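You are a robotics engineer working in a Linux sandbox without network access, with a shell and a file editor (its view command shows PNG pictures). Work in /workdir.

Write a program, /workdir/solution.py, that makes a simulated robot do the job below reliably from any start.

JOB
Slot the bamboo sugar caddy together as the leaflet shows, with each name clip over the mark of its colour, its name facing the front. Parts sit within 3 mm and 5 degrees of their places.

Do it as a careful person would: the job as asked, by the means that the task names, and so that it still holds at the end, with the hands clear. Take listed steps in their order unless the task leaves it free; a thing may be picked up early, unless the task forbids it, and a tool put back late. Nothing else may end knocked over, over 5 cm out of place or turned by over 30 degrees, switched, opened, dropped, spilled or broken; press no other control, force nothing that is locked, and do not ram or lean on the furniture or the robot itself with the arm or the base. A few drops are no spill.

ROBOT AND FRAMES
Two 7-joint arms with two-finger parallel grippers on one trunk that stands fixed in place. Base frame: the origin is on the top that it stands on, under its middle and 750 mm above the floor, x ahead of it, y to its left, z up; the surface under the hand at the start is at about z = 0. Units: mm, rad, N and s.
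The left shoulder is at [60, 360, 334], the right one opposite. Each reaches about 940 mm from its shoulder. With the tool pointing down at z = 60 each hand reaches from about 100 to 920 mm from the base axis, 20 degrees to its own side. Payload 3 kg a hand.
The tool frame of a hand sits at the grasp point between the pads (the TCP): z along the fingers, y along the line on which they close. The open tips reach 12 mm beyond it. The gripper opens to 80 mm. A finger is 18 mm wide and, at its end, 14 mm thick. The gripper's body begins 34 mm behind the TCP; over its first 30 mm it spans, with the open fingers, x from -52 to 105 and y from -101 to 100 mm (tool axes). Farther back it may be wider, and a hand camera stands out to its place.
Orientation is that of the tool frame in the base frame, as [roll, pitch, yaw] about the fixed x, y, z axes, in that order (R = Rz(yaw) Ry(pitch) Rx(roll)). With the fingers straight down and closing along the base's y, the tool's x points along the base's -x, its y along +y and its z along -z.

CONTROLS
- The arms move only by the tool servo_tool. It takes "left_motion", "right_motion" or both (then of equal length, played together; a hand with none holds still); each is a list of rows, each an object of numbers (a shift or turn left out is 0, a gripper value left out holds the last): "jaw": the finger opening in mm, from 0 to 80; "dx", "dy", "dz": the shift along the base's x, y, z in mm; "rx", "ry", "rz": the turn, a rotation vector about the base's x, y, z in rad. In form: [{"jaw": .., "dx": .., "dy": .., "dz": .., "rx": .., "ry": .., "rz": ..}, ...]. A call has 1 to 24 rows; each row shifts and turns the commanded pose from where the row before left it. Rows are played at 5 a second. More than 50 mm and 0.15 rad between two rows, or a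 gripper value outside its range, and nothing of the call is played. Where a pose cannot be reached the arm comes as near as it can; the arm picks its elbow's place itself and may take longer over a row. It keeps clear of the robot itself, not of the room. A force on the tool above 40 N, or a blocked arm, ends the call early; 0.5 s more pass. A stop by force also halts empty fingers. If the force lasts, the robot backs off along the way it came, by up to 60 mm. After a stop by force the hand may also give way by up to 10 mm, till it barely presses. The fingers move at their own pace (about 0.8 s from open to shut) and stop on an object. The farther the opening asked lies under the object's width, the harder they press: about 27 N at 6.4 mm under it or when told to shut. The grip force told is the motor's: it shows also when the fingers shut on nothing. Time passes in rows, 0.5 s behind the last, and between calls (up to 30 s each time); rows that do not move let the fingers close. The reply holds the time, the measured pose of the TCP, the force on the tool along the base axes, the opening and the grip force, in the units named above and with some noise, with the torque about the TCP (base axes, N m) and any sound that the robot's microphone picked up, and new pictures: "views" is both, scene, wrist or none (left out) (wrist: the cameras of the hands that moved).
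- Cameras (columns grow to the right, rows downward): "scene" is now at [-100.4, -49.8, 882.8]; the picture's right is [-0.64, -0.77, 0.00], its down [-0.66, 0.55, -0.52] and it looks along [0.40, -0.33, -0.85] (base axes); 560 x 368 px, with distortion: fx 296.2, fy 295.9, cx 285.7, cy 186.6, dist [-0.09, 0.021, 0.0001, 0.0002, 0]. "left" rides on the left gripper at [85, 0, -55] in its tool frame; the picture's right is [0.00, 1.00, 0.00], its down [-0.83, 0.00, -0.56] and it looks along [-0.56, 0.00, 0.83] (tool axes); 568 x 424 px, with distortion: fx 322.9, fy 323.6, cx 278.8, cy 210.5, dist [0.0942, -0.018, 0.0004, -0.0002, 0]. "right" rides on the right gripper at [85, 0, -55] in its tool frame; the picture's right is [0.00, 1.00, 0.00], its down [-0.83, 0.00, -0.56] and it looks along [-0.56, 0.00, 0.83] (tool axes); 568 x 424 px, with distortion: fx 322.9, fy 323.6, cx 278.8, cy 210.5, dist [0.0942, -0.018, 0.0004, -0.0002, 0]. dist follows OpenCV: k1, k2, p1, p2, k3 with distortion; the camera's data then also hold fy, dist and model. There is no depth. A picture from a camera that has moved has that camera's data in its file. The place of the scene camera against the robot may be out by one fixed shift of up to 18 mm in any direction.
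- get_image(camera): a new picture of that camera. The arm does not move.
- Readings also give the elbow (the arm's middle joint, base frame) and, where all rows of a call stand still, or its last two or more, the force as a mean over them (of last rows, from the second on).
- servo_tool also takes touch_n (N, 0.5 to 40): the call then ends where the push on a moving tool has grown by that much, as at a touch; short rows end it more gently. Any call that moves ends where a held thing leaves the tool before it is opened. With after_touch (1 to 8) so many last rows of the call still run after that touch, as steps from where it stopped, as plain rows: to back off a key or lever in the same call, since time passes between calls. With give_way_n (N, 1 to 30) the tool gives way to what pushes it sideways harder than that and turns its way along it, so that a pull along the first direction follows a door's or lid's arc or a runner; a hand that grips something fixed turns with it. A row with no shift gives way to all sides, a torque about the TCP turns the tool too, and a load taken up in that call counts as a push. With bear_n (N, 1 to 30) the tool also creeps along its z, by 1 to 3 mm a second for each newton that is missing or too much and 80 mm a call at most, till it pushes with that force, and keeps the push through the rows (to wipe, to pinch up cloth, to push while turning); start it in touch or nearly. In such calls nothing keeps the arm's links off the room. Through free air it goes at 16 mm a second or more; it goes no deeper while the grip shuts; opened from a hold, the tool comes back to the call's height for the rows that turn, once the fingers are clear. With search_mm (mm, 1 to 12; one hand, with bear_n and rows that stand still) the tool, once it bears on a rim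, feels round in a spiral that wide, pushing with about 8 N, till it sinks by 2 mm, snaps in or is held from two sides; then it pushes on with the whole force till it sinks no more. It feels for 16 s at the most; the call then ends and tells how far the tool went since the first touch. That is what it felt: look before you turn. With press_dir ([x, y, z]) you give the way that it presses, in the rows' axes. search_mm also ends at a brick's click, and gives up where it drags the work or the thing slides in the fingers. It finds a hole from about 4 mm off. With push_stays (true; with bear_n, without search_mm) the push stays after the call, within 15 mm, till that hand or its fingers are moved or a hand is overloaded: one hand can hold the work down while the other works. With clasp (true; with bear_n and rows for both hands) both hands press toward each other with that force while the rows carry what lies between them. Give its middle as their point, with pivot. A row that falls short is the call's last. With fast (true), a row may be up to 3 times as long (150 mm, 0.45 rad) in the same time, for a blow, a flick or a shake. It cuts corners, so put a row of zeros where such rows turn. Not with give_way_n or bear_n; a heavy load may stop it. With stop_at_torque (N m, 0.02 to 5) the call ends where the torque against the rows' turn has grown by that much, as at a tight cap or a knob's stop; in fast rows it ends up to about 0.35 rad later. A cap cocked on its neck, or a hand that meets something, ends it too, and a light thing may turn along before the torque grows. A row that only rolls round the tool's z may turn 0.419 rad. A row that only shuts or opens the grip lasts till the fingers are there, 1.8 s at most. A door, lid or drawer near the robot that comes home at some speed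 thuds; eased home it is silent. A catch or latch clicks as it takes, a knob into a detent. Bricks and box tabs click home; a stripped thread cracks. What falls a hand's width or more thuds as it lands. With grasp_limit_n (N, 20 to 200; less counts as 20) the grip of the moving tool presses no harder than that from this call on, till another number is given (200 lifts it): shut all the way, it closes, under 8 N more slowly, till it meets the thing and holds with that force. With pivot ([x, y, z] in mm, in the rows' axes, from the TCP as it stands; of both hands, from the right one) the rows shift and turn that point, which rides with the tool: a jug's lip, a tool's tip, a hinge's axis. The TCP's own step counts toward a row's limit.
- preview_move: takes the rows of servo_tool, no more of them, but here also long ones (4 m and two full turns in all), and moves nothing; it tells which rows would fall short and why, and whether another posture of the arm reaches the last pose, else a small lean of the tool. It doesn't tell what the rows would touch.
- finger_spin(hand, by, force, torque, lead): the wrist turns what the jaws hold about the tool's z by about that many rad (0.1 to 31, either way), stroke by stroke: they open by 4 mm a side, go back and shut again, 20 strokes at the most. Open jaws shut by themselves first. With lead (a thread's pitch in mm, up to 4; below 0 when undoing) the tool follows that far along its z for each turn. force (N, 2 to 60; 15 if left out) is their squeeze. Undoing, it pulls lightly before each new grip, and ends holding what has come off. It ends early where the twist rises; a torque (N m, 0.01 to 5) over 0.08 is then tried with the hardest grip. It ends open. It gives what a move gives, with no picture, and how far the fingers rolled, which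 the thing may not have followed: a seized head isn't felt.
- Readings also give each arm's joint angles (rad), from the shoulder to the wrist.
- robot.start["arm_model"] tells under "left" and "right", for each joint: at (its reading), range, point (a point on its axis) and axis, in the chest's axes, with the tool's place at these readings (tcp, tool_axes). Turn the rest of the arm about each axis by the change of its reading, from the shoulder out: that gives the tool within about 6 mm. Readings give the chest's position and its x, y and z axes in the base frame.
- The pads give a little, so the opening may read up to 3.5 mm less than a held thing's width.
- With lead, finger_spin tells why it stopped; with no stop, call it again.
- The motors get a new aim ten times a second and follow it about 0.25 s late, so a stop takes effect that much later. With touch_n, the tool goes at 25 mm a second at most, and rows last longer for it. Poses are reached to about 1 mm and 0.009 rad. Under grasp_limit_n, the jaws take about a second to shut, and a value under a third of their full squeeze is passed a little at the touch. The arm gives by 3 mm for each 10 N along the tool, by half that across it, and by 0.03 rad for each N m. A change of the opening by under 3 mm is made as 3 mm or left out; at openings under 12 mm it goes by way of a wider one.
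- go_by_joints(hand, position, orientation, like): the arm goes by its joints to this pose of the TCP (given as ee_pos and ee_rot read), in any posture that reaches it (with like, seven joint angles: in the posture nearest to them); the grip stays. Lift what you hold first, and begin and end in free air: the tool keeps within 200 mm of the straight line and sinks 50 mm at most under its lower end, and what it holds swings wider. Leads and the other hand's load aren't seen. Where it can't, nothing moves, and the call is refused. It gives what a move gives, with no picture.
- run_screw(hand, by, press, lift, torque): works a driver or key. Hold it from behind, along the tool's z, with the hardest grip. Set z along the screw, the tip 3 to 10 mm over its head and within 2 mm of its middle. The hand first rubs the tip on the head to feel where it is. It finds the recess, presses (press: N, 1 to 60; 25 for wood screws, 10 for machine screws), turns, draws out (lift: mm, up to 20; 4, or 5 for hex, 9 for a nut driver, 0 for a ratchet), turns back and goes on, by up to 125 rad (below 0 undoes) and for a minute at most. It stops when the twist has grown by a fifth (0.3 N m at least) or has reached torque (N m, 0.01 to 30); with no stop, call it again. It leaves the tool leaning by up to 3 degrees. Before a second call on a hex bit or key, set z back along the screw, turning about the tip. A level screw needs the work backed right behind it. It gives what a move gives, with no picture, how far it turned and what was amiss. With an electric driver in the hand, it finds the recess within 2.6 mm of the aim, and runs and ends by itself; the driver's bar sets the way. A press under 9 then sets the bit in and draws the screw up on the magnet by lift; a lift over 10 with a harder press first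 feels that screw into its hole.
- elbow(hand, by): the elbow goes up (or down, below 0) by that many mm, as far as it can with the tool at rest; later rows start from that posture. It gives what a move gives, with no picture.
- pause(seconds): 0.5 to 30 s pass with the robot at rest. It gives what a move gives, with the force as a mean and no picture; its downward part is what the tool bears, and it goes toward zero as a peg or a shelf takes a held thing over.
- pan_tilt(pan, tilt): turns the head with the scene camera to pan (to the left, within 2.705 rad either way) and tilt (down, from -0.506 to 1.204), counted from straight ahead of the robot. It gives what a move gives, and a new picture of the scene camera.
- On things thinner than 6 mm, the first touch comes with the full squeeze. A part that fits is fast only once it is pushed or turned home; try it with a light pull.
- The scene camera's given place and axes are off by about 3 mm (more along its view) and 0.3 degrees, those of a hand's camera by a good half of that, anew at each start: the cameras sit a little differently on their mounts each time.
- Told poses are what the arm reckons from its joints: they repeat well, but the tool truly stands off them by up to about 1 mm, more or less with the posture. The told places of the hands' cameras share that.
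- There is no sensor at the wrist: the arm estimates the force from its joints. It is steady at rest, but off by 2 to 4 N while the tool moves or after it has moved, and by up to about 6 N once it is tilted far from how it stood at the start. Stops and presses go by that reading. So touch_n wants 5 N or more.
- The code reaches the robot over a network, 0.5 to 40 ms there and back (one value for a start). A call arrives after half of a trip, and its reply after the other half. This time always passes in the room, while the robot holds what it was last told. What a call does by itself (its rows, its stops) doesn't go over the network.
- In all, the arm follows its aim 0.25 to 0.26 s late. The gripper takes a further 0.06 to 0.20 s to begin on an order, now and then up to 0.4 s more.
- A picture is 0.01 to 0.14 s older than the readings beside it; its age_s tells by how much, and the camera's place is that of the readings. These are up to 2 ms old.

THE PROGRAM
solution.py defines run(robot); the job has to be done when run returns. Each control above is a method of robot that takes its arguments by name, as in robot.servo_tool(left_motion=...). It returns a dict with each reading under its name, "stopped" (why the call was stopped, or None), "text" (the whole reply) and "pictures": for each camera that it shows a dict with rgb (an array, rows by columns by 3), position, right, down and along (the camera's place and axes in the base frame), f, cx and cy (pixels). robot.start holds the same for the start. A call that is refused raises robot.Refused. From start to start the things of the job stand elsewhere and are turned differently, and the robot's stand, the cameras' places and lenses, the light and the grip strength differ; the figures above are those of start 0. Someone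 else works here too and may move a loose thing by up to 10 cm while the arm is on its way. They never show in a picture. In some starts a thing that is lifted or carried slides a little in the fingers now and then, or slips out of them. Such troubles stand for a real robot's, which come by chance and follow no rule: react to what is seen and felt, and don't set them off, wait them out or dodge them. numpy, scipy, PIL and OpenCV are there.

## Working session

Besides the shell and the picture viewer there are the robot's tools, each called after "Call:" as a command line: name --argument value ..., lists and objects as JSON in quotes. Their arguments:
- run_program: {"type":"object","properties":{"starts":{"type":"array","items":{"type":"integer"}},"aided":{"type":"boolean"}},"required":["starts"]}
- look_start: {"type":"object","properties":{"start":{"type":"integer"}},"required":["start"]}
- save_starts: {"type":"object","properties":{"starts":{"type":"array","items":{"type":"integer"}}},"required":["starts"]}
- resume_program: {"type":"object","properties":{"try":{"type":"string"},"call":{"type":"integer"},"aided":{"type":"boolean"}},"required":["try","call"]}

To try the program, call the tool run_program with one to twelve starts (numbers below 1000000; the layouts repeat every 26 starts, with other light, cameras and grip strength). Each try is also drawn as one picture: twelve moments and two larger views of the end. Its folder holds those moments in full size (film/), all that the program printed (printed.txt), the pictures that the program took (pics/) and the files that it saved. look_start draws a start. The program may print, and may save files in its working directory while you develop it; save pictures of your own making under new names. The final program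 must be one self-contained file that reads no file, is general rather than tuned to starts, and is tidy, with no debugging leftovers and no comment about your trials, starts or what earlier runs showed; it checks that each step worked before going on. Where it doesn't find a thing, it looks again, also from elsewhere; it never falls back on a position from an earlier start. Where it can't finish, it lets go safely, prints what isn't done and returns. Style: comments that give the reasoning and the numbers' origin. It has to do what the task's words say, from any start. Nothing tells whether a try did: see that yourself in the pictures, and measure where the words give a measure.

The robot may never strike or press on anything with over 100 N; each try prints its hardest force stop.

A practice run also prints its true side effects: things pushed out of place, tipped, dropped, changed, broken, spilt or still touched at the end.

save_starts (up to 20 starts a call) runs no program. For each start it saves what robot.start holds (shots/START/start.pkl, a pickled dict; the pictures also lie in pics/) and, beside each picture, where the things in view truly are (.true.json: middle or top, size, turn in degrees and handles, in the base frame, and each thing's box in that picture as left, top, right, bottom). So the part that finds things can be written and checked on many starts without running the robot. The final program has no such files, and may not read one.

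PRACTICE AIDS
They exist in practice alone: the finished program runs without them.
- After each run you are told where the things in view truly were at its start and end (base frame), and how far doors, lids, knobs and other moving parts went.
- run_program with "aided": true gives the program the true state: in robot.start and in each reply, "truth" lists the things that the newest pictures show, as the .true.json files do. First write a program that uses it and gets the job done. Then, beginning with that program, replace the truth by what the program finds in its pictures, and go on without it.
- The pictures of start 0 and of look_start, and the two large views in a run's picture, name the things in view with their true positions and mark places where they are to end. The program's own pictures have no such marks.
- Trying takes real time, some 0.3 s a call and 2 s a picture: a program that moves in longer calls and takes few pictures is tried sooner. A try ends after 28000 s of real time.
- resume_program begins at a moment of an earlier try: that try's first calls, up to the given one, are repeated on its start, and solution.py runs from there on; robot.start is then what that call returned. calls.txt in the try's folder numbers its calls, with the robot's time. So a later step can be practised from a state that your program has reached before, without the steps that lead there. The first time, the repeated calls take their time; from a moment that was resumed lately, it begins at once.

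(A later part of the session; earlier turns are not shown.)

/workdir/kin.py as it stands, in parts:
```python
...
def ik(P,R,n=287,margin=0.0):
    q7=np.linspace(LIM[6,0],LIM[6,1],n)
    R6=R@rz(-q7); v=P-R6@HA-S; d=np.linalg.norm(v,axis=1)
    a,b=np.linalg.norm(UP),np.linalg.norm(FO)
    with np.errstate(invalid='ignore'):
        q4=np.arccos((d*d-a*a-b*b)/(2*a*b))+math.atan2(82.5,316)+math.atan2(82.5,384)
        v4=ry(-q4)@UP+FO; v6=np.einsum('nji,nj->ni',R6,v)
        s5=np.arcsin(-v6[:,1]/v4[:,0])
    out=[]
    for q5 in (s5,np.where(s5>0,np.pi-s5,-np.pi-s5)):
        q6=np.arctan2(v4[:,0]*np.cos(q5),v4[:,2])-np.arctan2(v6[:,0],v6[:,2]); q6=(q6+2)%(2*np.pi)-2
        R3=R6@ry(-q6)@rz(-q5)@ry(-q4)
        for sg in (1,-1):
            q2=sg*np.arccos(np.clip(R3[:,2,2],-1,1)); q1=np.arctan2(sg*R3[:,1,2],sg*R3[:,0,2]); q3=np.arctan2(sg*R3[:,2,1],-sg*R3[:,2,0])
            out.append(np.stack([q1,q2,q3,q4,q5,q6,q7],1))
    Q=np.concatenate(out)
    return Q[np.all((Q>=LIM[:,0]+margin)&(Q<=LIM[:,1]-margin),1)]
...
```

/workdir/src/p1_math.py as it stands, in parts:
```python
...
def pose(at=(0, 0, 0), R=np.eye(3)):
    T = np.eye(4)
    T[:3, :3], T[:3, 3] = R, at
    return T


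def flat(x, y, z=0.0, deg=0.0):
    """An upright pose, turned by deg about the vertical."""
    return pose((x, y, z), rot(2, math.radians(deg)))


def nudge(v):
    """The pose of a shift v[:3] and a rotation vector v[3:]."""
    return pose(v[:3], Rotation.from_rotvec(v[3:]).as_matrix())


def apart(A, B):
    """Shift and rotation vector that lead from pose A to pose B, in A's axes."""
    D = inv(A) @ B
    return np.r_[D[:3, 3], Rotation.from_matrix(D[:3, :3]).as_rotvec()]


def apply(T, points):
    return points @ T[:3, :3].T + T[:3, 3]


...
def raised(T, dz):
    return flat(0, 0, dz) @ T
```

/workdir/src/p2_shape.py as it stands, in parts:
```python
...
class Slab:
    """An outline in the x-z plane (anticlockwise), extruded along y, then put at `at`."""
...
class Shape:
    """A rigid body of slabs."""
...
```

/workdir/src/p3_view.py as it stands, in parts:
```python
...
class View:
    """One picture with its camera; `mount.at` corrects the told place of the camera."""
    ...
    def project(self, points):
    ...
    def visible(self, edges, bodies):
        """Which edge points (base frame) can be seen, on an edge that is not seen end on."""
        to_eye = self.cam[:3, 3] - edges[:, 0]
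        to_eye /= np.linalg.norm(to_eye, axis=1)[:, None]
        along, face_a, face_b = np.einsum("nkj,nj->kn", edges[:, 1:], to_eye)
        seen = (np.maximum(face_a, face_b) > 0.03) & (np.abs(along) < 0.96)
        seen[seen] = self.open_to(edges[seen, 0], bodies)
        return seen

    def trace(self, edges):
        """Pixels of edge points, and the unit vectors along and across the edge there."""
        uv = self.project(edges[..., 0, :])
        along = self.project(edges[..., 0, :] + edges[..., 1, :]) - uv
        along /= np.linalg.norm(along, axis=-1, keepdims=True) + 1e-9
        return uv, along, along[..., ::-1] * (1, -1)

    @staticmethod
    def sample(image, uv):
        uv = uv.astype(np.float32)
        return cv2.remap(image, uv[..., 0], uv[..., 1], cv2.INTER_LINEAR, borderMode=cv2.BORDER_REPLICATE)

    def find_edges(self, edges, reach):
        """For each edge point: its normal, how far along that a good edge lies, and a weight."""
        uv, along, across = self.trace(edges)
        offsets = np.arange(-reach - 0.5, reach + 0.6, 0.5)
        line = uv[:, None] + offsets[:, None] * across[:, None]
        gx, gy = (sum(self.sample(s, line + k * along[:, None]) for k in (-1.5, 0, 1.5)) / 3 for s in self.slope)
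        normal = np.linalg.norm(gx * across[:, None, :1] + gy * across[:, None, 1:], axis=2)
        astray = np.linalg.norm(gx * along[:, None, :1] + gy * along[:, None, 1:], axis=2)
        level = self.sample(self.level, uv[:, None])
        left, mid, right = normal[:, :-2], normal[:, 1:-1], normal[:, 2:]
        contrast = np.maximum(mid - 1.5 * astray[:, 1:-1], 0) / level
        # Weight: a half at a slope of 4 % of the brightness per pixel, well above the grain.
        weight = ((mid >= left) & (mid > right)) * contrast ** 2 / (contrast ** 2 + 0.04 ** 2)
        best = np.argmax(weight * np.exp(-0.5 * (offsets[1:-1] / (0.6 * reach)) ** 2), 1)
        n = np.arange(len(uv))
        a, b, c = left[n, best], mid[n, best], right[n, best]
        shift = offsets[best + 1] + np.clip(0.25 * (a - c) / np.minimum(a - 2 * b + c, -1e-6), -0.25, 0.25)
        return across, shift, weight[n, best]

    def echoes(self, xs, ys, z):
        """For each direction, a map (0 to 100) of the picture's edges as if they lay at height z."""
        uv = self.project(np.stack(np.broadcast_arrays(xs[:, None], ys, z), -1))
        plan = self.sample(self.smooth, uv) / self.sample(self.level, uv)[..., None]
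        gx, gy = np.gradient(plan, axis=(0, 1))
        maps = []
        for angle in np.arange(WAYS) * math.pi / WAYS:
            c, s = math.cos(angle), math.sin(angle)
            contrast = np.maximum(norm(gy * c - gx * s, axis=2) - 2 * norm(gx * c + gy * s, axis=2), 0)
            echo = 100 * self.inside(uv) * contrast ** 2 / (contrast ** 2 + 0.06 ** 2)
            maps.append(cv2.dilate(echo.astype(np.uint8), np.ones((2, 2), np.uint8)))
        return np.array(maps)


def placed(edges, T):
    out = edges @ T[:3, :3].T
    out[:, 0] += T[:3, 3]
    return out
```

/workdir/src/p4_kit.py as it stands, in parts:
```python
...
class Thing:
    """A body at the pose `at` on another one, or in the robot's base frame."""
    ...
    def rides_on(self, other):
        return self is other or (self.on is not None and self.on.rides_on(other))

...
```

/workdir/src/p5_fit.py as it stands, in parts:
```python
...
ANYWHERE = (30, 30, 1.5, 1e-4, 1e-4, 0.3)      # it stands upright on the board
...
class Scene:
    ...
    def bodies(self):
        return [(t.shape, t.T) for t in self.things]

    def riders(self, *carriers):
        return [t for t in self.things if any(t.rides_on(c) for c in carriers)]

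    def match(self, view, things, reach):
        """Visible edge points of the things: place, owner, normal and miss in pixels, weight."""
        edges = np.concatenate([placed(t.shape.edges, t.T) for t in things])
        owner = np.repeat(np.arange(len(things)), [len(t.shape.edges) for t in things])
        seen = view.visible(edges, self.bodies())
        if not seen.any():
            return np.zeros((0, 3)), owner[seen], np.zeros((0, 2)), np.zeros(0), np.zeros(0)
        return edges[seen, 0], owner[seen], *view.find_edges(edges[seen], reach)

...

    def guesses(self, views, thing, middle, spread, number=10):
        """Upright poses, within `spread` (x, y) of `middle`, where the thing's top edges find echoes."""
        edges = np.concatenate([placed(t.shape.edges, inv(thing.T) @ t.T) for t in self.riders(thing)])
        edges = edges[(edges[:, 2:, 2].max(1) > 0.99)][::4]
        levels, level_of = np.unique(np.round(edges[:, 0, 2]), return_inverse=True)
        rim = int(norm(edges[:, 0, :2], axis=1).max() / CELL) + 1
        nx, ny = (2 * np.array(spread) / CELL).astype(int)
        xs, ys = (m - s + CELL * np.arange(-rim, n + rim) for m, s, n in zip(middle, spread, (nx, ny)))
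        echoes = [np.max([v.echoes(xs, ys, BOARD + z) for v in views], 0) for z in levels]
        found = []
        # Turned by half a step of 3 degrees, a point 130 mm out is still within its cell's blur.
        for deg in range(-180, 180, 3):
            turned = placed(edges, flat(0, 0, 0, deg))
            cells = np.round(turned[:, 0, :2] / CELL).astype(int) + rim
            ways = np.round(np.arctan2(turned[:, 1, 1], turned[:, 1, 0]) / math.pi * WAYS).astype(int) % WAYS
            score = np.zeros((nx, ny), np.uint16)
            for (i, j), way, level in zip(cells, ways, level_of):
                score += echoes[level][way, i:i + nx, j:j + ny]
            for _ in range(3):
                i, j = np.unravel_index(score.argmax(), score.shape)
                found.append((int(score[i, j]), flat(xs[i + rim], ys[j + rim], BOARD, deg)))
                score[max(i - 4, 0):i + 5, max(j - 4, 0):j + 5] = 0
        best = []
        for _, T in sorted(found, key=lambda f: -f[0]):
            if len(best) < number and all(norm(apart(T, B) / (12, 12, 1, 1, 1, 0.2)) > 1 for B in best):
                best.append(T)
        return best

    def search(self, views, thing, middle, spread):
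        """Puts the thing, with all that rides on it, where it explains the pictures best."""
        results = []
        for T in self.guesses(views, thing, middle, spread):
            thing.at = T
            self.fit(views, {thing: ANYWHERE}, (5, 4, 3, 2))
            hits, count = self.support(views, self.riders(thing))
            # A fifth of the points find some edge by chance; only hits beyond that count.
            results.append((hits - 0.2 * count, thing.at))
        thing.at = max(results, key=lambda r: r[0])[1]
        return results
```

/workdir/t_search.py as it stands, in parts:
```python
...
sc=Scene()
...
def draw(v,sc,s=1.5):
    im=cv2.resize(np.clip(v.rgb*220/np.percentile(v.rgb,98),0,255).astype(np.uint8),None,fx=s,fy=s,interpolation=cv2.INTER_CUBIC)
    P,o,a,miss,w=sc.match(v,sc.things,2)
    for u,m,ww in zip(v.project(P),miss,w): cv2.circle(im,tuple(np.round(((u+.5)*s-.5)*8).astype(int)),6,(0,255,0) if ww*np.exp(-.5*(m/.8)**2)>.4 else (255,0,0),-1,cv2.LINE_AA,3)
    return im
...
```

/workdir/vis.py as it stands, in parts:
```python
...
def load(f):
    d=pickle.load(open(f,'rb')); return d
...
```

View /workdir/pics/m.png

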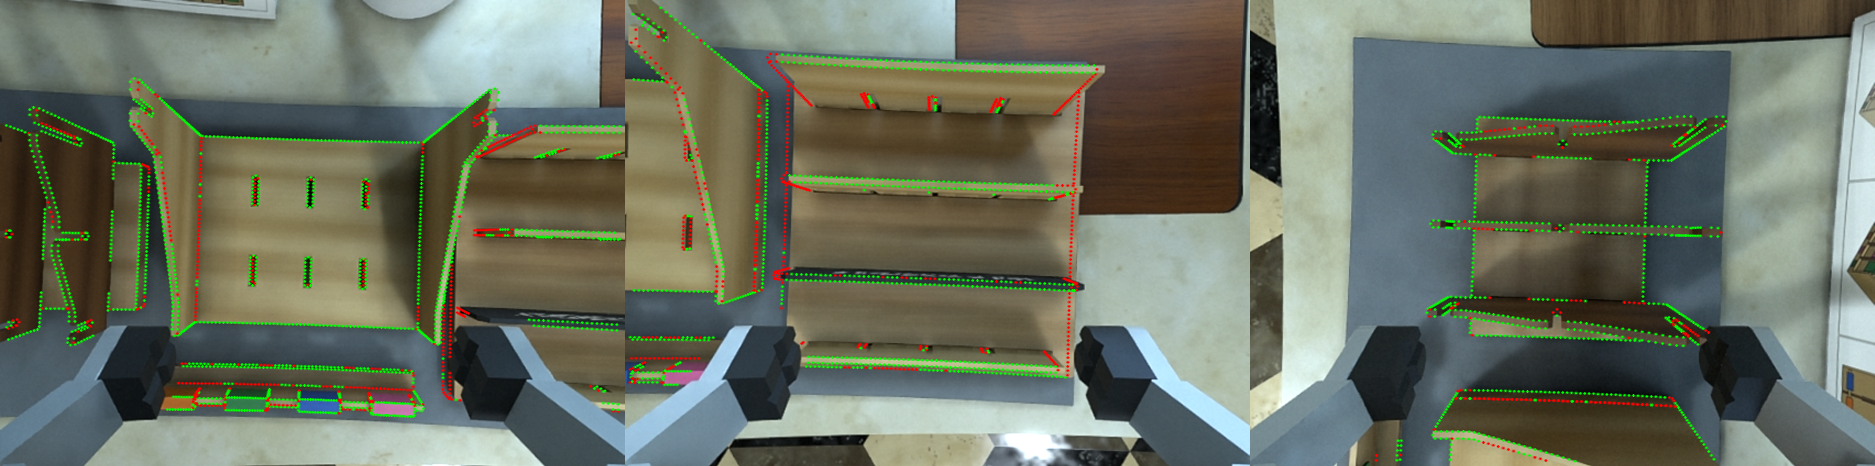

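```bash
cd /workdir; python3 - <<'E'
s=open('/workdir/src/p3_view.py').read()
a=s.index('    def trace(self'); b=s.index('    def echoes(')
s=s[:a]+'''    def trace(self, edges):
        """Pixels of edge points, and the unit vectors along and across the edge there."""
        uv = self.project(edges[:, 0])
        along = self.project(edges[:, 0] + edges[:, 1]) - uv
        along /= norm(along, axis=1, keepdims=True) + 1e-9
        return uv, along, along[:, ::-1] * (1, -1)

    def sway(self, edges, T):
        """Pixels by which edge points move across their edges, per mm and rad of the frame T."""
        uv, _, across = self.trace(edges)
        moved = self.project(edges[:, :1] + 0.1 * T[:3, :3].T) - uv[:, None]
        per_mm = np.einsum("nij,nj->ni", moved, across) / 0.1
        return np.c_[per_mm, np.cross(apply(inv(T), edges[:, 0]), per_mm)]

    @staticmethod
    def sample(image, uv):
        uv = uv.astype(np.float32)
        return cv2.remap(image, uv[..., 0], uv[..., 1], cv2.INTER_LINEAR, borderMode=cv2.BORDER_REPLICATE)

    def crossings(self, edges, reach):
        """Every half pixel across each edge point: how much of an edge lies there, and just where."""
        uv, along, across = self.trace(edges)
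        offsets = np.arange(-reach - 0.5, reach + 0.6, 0.5)
        line = uv[:, None] + offsets[:, None] * across[:, None]
        gx, gy = (sum(self.sample(s, line + k * along[:, None]) for k in (-1.5, 0, 1.5)) / 3 for s in self.slope)
        normal = norm(gx * across[:, None, :1] + gy * across[:, None, 1:], axis=2)
        astray = norm(gx * along[:, None, :1] + gy * along[:, None, 1:], axis=2)
        left, mid, right = normal[:, :-2], normal[:, 1:-1], normal[:, 2:]
        contrast = np.maximum(mid - 1.5 * astray[:, 1:-1], 0) / self.sample(self.level, uv[:, None])
        # Weight: a half at a slope of 4 % of the brightness per pixel, well above the grain.
        weight = ((mid >= left) & (mid > right)) * contrast ** 2 / (contrast ** 2 + 0.04 ** 2)
        peak = np.clip(0.25 * (left - right) / np.minimum(left - 2 * mid + right, -1e-6), -0.25, 0.25)
        return weight, offsets[1:-1] + peak

    def misses(self, edges, reach):
        """How many pixels each edge point lies off the nearest good edge, and that edge's weight."""
        weight, offset = self.crossings(edges, reach)
        best = np.arange(len(edges)), np.argmax(weight * np.exp(-0.5 * (offset / (0.6 * reach)) ** 2), 1)
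        return offset[best], weight[best]

'''+s[b:]
s=s.replace('np.linalg.norm','norm')
open('/workdir/src/p3_view.py','w').write(s)
s=open('/workdir/src/p2_shape.py').read().replace('np.linalg.norm','norm'); open('/workdir/src/p2_shape.py','w').write(s)
s=open('/workdir/src/p5_fit.py').read()
a=s.index('    def match(self'); b=s.index('    def guesses(')
s=s[:a]+'''    def sightings(self, views, things):
        """For each view that shows any of the things: it, their visible edges and whose these are."""
        edges = np.concatenate([placed(t.shape.edges, t.T) for t in things])
        owner = np.repeat(np.arange(len(things)), [len(t.shape.edges) for t in things])
        for view in views:
            seen = view.visible(edges, self.bodies())
            if seen.any():
                yield view, edges[seen], owner[seen]

    def snap(self, views, thing, span, turn):
        """Tries all shifts up to `span` (x, y) mm and turns up to `turn` degrees, and takes the best.

        A plate's two edges look alike, so a fit that starts a few pixels off may settle on the wrong one.
        """
        steps = [np.arange(-n, n + 1) for n in (*span, int(turn / 0.4))]
        grid = np.array(list(itertools.product(*steps)), np.float32) * np.float32([1, 1, math.radians(0.4)])
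        score = -0.01 * norm(grid[:, :2], axis=1)
        for view, edges, _ in self.sightings(views, self.riders(thing)):
            sway = view.sway(edges, thing.T)[:, (0, 1, 5)].astype(np.float32)
            scale = np.median(norm(sway[:, :2], axis=1))
            reach = min(int(scale * (max(span) + 2 * turn)) + 2, 80)
            weight, _ = view.crossings(edges, reach)
            # Each edge is widened to about a millimetre either way, the grid's own step.
            wide = 2 * max(1, round(scale)) + 1
            weight = cv2.blur(cv2.dilate(weight, np.ones((1, wide), np.uint8)), (wide, 1))
            cells = np.clip(2 * (sway @ grid.T + reach) + 0.5, 0, 4 * reach).astype(np.int16)
            score += np.take_along_axis(weight, cells, 1).sum(0)
        x, y, angle = grid[score.argmax()]
        thing.at = thing.at @ flat(x, y, 0, math.degrees(angle))

    def fit(self, views, free, reaches=(4, 3, 2, 2)):
        """Moves the free things ({thing: sigmas}) till their edges lie on those in the pictures."""
        things = self.things if any(v.mount in free for v in views) else self.riders(*free)
        before = [t.at for t in free]
        stiffness = np.concatenate(list(free.values())) ** -2.0
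        for reach in reaches:
            rows = []
            for view, edges, owner in self.sightings(views, things):
                sways = [-view.sway(edges, view.cam) if t is view.mount else
                         view.sway(edges, t.T) * np.array([o.rides_on(t) for o in things])[owner, None]
                         for t in free]
                rows.append((np.hstack(sways), *view.misses(edges, reach)))
            if not rows:
                return
            J, miss, weight = map(np.concatenate, zip(*rows))
            drift = np.concatenate([apart(at, t.at) for at, t in zip(before, free)])
            step = np.zeros(len(drift))
            for _ in range(5):
                # Neighbouring points share their errors, so each counts for a half at most.
                w = 0.5 * weight / (1 + (3 * (miss - J @ step) / reach) ** 2)
                step = np.linalg.solve(J.T @ (J * w[:, None]) + np.diag(stiffness),
                                       J.T @ (w * miss) - stiffness * drift)
            for t, v in zip(free, step.reshape(-1, 6)):
                t.at = t.at @ nudge(v)

    def support(self, views, things):
        """How many of the things' visible edge points lie on an edge, and how many there are."""
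        hits = count = 0
        for view, edges, _ in self.sightings(views, things):
            miss, weight = view.misses(edges, 3)
            hits += weight @ np.exp(-0.5 * miss ** 2)
            count += len(miss)
        return hits, count

'''+s[b:]
s=s.replace("            self.fit(views, {thing: ANYWHERE}, (5, 4, 3, 2))\n","            self.snap(views, thing, (12, 12), 2)\n            self.fit(views, {thing: ANYWHERE})\n")
open('/workdir/src/p5_fit.py','w').write(s)
s=open('/workdir/t_search.py').read()
s=s.replace("    P,o,a,miss,w=sc.match(v,sc.things,2)\n","    _,E,o=next(sc.sightings([v],sc.things)); P=E[:,0]; miss,w=v.misses(E,3)\n")
open('/workdir/t_search.py','w').write(s)
E
python3 t_search.py top w0 n2; python3 t_search.py top w0 n1
```

```text
base 4.194793939590454 (np.float64(693.1986399438331), 1310)
    431 [ 361.9  -468.57    6.52] -1.7
    430 [ 361.9  -468.59    6.55] -1.7
    199 [ 362.   -468.7     7.11] 178.2
    199 [ 362.   -468.68    7.16] 178.2
wh 4.104118347167969 (np.float64(866.5439265832183), 1188)
    629 [ 400.63 -178.65    6.83] -1.8
    629 [ 400.63 -178.65    6.83] -1.8
    348 [ 399.88 -203.21    6.86] -1.8
    193 [ 398.9  -172.25    6.84] -3.4
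fh 3.496603488922119 (np.float64(622.7686351501261), 1052)
    412 [ 363.37 -742.52    7.6 ] -1.8
    185 [ 363.42 -742.64    7.21] 178.2
    93 [ 429.61 -242.55    5.39] -92.4
    72 [ 433.97 -242.89    6.52] 86.9
rail 2.2311813831329346 (np.float64(380.57757800073296), 644)
    252 [ 526.27 -494.01    7.31] 88.3
    250 [ 526.27 -494.04    7.31] -91.7
    112 [ 525.19 -523.75    8.23] 88.4
    106 [ 526.67 -464.17    8.82] 88.4
base [ 363.14 -470.58    6.84] -1.6242206670363297 (np.float64(833.9551441164122), 1315)
wh [ 401.67 -180.75    7.07] -1.7637451349701236 (np.float64(864.1357617706115), 1172)
fh [ 365.38 -741.33    7.32] -1.6759998885524932 (np.float64(803.1382739378761), 1061)
rail [ 527.97 -495.41    6.65] 88.44900607513038 (np.float64(402.6080189501547), 647)
[-1.88  1.21 -0.34  0.14 -0.17 -2.83]
base 4.905178546905518 (np.float64(830.8092862536012), 1642)
    502 [ 361.62 -468.5     5.95] -1.7
    214 [ 361.94 -468.69    7.32] 178.2
    32 [ 393.88 -219.09    7.71] 87.7
    15 [ 414.42 -219.84    8.82] 87.4
wh 6.137884140014648 (np.float64(966.9840726574553), 1503)
    666 [ 400.62 -178.64    6.8 ] -1.8
    388 [ 399.86 -203.23    6.78] -1.8
    351 [ 399.66 -210.08    6.81] -1.8
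    200 [ 407.56 -178.94    7.  ] 178.0
fh 5.36041259765625 (np.float64(278.4440762750625), 905)
    97 [ 365.05 -239.92    6.29] -92.9
    84 [ 367.02 -240.28    5.61] 88.3
    71 [ 434.08 -260.96    7.94] 88.1
    69 [ 432.79 -247.85    8.75] -89.2
rail 4.2827677726745605 (np.float64(590.8163764387969), 1292)
    332 [ 527.08 -494.11    5.35] -91.7
    331 [ 527.06 -494.11    5.41] -91.7
    320 [ 527.02 -494.05    5.52] 88.3
    319 [ 526.99 -494.04    5.61] 88.3
base [ 364.01 -471.88    5.69] -1.5716789709342267 (np.float64(1001.276477429906), 1624)
wh [ 402.27 -182.18    6.33] -1.762453415502219 (np.float64(944.2218155563978), 1310)
fh [ 366.6  -242.79    5.08] -92.90341441320362 (np.float64(261.8534075426263), 914)
rail [ 528.67 -496.66    6.62] -91.61765868007055 (np.float64(704.9113613537482), 1240)
[-2.59 -0.07  0.53 -5.65 -2.04 -2.95]
```

```bash
cd /workdir; python3 - <<'E'
import pickle
st=pickle.load(open('shots/0/start.pkl','rb'))
print(st.keys()); print(st['arm_model']['right'])
E
cat > src/p6_reach.py <<'E'


# ---------------------------------------------------------------- the right arm's reach
# Links and ranges are those of robot.start["arm_model"], with every joint turned back to zero.

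SHOULDER = np.array([60.0, -360, 334])
UPPER, FORE, PALM = np.array([[82.5, 0, 316], [-82.5, 0, 384], [-88, 0, 207]])
RANGES = np.array([(-2.862, 2.862), (-1.728, 1.728), (-2.862, 2.862), (0.105, 3.037),
                   (-2.862, 2.862), (-0.576, 3.124), (-3.648, 2.077)])
DOWN = np.diag([-1.0, 1, -1])       # fingers down, the camera on the side of -x
REAR = -140.0                       # behind this x the counter ends at a wall or window frame


def chain(q):
    """For postures q: the tool's poses, and a point on and the direction of each joint's axis."""
    shape = q.shape[:-1]
    R, at = np.broadcast_to(np.eye(3), shape + (3, 3)), np.broadcast_to(SHOULDER, shape + (3,))
    points, axes = [], []
    for i, link in enumerate((None, None, UPPER, FORE, None, PALM, None)):
        axis = 1 if i % 2 else 2
        points.append(at)
        axes.append(R[..., axis])
        R = R @ rot(axis, q[..., i])
        at = at if link is None else at + R @ link
    T = np.zeros(shape + (4, 4))
    T[..., :3, :3], T[..., :3, 3], T[..., 3, 3] = R, at, 1
    return T, np.stack(points, -2), np.stack(axes, -2)


def postures(T):
    """The postures that reach the pose T. With the last joint given, the others follow in closed form."""
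    q7 = np.linspace(*RANGES[6], 191)
    R6 = T[:3, :3] @ rot(2, -q7)
    wrist = T[:3, 3] - R6 @ PALM - SHOULDER
    a, b = norm(UPPER), norm(FORE)
    with np.errstate(invalid="ignore"):
        q4 = np.arccos(((wrist ** 2).sum(1) - a * a - b * b) / (2 * a * b))
        q4 += math.atan2(UPPER[0], UPPER[2]) - math.atan2(FORE[0], FORE[2])
        in4, in6 = rot(1, -q4) @ UPPER + FORE, np.einsum("nji,nj->ni", R6, wrist)
        roll = np.arcsin(-in6[:, 1] / in4[:, 0])
    found = []
    for q5 in (roll, np.sign(roll) * math.pi - roll):
        q6 = np.arctan2(in4[:, 0] * np.cos(q5), in4[:, 2]) - np.arctan2(in6[:, 0], in6[:, 2])
        q6 = (q6 + 2) % math.tau - 2
        R3 = R6 @ rot(1, -q6) @ rot(2, -q5) @ rot(1, -q4)
        for s in (1, -1):
            q1, q3 = np.arctan2(s * R3[:, 1, 2], s * R3[:, 0, 2]), np.arctan2(s * R3[:, 2, 1], -s * R3[:, 2, 0])
            found.append(np.stack([q1, s * np.arccos(np.clip(R3[:, 2, 2], -1, 1)), q3, q4, q5, q6, q7], 1))
    Q = np.concatenate(found)
    return Q[np.all((Q > RANGES[:, 0]) & (Q < RANGES[:, 1]), 1)]


def rear_room(Q):
    """How far the elbow's housing, a drum 220 long and 140 across, keeps ahead of REAR."""
    _, points, axes = chain(Q)
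    along = np.abs(axes[..., 3, 0])
    return points[..., 3, 0] - 110 * along - 70 * np.sqrt(np.maximum(1 - along ** 2, 0)) - REAR


def strain(Q):
    """Under 1 for an easy posture: elbow up and ahead, no joint near its end; 10 is past bearing."""
    spare = np.minimum(Q - RANGES[:, 0], RANGES[:, 1] - Q)
    elbow = chain(Q)[1][..., 3, 2]
    return (((np.maximum(0.2 - spare, 0) / 0.055) ** 2).sum(-1) + (np.maximum(15 - rear_room(Q), 0) / 8) ** 2
            + (np.maximum(540 - elbow, 0) / 60) ** 2 + 0.4 * (Q[..., 2] ** 2 + Q[..., 4] ** 2))


def column(T, rise):
    """The easiest way to move straight between T and `rise` above it: its strain and top posture.

    The servo spreads a move over the joints with the least turning, so that is what is followed here.
    """
    Q = postures(T)
    if not len(Q):
        return math.inf, None
    Q = Q[np.argsort(strain(Q))[:24]]
    worst, steps = strain(Q), int(rise / 20) + 1
    for _ in range(steps):
        tool, points, axes = chain(Q)
        J = np.concatenate([np.cross(axes, tool[:, None, :3, 3] - points), axes], 2).swapaxes(1, 2)
        Q = Q + np.linalg.pinv(J)[..., 2] * rise / steps
        worst = np.maximum(worst, strain(Q))
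    best = worst.argmin()
    above = postures(raised(T, rise))
    if not len(above):
        return math.inf, None
    return worst[best], above[norm(above - Q[best], axis=1).argmin()]


# ---------------------------------------------------------------- room for the hand
# Boxes round the hand, in the tool's axes, as the other hand's camera shows it: low and high corner.

TIP = 12.0   # the fingertips reach this far beyond the TCP
HOUSING = np.array([[(-20, -102, -44), (20, 102, -34)], [(-32, -104, -105), (32, 104, -44)],   # body
                    [(-52, -18, -85), (-28, 18, -45)],                                         # connector
                    [(75, -14, -82), (110, 14, -48)], [(20, -8, -95), (80, 8, -58)],           # camera, strut
                    [(-55, -55, -270), (55, 55, -105)]], float)                                # wrist
FINGER = Shape(Slab([(5, -7), (10, -22), (10, -36), (28, -36), (28, -24), (16, -5), (16, 13.5), (0, 13.5), (0, -7)],
                    23, flat(0, 0, 0, 90)))


def finger_boxes(opening):
    y = opening / 2
    right = np.array([[(-9.5, y, -6), (9.5, y + 14, TIP)], [(-11, y, -34), (11, y + 26, -6)]])
    return np.concatenate([right, right[:, ::-1] * (-1, -1, 1) * (-1, 1, 1) * 1.0])


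def gap(T, boxes, points):
    """The least distance between the points and the boxes of a body at T."""
    local = apply(inv(T), points)[:, None]
    lo, hi = boxes.min(1), boxes.max(1)
    return math.sqrt((np.maximum(np.maximum(lo - local, local - hi), 0) ** 2).sum(2).min())


def corners(boxes):
    return np.array([c for b in boxes for c in itertools.product(*b.T)])


def route(start, end, boxes, points):
    """Postures by which the hand (with its load: `boxes`) gets from one posture to another."""
    rim = corners(boxes)

    def room(q):
        tool = chain(q)[0]
        low = apply(tool, rim)
        # The arm's own foot stands under the shoulder, and the leaflet in line with it.
        return (gap(tool, boxes, points) - 20, rear_room(q), low[:, 0].min() - 150,
                norm(low[:, :2] - SHOULDER[:2], axis=1).min() - 170)

    allowed = np.minimum(np.minimum(room(start), room(end)), 0) - 8
    out = np.array([0, 0.3, 0, -0.45, 0, 0.15, 0])   # stretches the arm out, and up a little, at the same tilt
    ways = [[]]
    for k in (1, 2):
        ways += [[(start + end) / 2 + k * out], [start + k * out, end + k * out]]
    lacks = []
    for way in ways:
        stops = np.array([start, *way, end])
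        path = np.concatenate([np.linspace(a, b, 16) for a, b in zip(stops, stops[1:])])
        lacks.append(np.maximum(allowed - np.min([room(q) for q in path], 0), 0).sum())
        if lacks[-1] == 0:
            break
    return [*ways[np.argmin(lacks)], end]
E
sed -i 's/right\[:, ::-1\] \* (-1, -1, 1) \* (-1, 1, 1) \* 1.0/right * (1, -1, 1)/' src/p6_reach.py
cat > src/p7_arm.py <<'E'


# ---------------------------------------------------------------- driving the arm

class Trouble(Exception):
    """A step did not work out."""


class Arm:
    """The right arm. Rows shift the commanded pose, so that (`aim`) is kept beside the measured one."""

    def __init__(self, robot):
        self.robot = robot
        self.hand = Thing("hand")
        self.camera = Thing("camera")
        self.read(robot.start)
        self.aim = self.hand.at

    def read(self, reply):
        self.hand.at = pose(reply["right_ee_pos"], Rotation.from_euler("xyz", reply["right_ee_rot"]).as_matrix())
        self.q = np.array(reply["right_joint angles"], float)
        self.width = reply["right_gripper_width"]
        self.force = np.array(reply["right_contact_force"], float)
        self.stopped = reply.get("stopped")
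        if self.stopped:
            self.aim = self.hand.at

    def play(self, rows, **options):
        self.read(self.robot.servo_tool(right_motion=rows, **options))

    def move(self, T, step=40.0, jaw=None, touch=None):
        """Goes straight to T, `step` mm a row. False if something stopped it on the way."""
        shift = T[:3, 3] - self.aim[:3, 3]
        turn = Rotation.from_matrix(T[:3, :3] @ self.aim[:3, :3].T).as_rotvec()
        count = int(max(norm(shift) / step, norm(turn) / 0.12)) + 1
        row = dict(zip(("dx", "dy", "dz", "rx", "ry", "rz"), (np.r_[shift, turn] / count).tolist()))
        if jaw is not None:
            row["jaw"] = float(jaw)
        # Two still rows let the arm catch up with its aim, so the readings suit a picture.
        rows = [row] * count + [{}] * 2
        self.aim = T
        for i in range(0, len(rows), 24):
            self.play(rows[i:i + 24], **({"touch_n": touch} if touch else {}))
            if self.stopped:
                return False
        return True

    def swing(self, q):
        """Goes by the joints to the posture q."""
        T = chain(q)[0]
        try:
            reply = self.robot.go_by_joints(
                hand="right", position=T[:3, 3].tolist(), like=q.tolist(),
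                orientation=Rotation.from_matrix(T[:3, :3]).as_euler("xyz").tolist())
        except self.robot.Refused as refusal:
            raise Trouble(f"the arm finds no way: {refusal}") from None
        self.aim = T
        self.read(reply)
        if self.stopped:
            raise Trouble(f"the arm was stopped on its way: {self.stopped}")

    def grip(self, opening):
        self.play([{"jaw": float(opening)}, {}, {}])

    def rest(self):
        self.read(self.robot.pause(seconds=0.5))

    def view(self):
        fingers = [(FINGER, self.hand.T @ flat(0, 0, 0, deg) @ flat(0, self.width / 2 - 0.7)) for deg in (0, 180)]
        return View(self.robot.get_image(camera="right")["pictures"]["right"], self.camera, fingers)


def park_left(robot):
    """Moves the left hand up and over to its own side, out of the right arm's way."""
    x, y, z = robot.start["left_ee_pos"]
    rows = [{"dz": max(370 - z, 0) / 3}] * 3 + [{"dx": (540 - x) / 12, "dy": (260 - y) / 12}] * 12
    reply = robot.servo_tool(left_motion=rows)
    if reply["left_ee_pos"][1] < 150:
        raise Trouble("the left hand cannot make way")
E
```

```text
dict_keys(['stopped', 'text', 't', 'left_ee_pos', 'left_ee_rot', 'left_contact_force', 'left_moment', 'left_gripper_width', 'left_grasp_force', 'left_joint angles', 'left_elbow', 'right_ee_pos', 'right_ee_rot', 'right_contact_force', 'right_moment', 'right_gripper_width', 'right_grasp_force', 'right_joint angles', 'right_elbow', 'chest position', 'chest axes', 'head pan, tilt', 'pictures', 'arm_model'])
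{'at': [-0.51208, -0.39724, 0.02985, 2.68955, 0.01518, 0.84806, -0.49707], 'range': [[-2.86234, 2.86234], [-1.72788, 1.72788], [-2.86234, 2.86234], [0.10472, 3.03687], [-2.86234, 2.86234], [-0.57596, 3.12414], [-3.64774, 2.07694]], 'point': [[60.0, -360.0, 0.0], [60.0, -360.0, 0.0], [-46.6, -300.1, 291.4], [20.9, -335.2, 323.3], [323.2, -496.8, 131.6], [323.2, -496.8, 131.6], [400.7, -538.7, 24.7]], 'axis': [[0.0, 0.0, 1.0], [0.49, 0.8717, 0.0], [-0.3373, 0.1896, 0.9221], [0.4658, 0.8848, -0.0115], [0.6607, -0.3565, -0.6606], [0.4747, 0.8801, -0.0001], [0.0009, -0.0006, -1.0]], 'slides': [False, False, False, False, False, False, False], 'tcp': [400.8, -538.7, -75.3], 'tool_axes': [[-1.0, -0.0025, -0.0009], [-0.0025, 1.0, -0.0006], [0.0009, -0.0006, -1.0]]}
```

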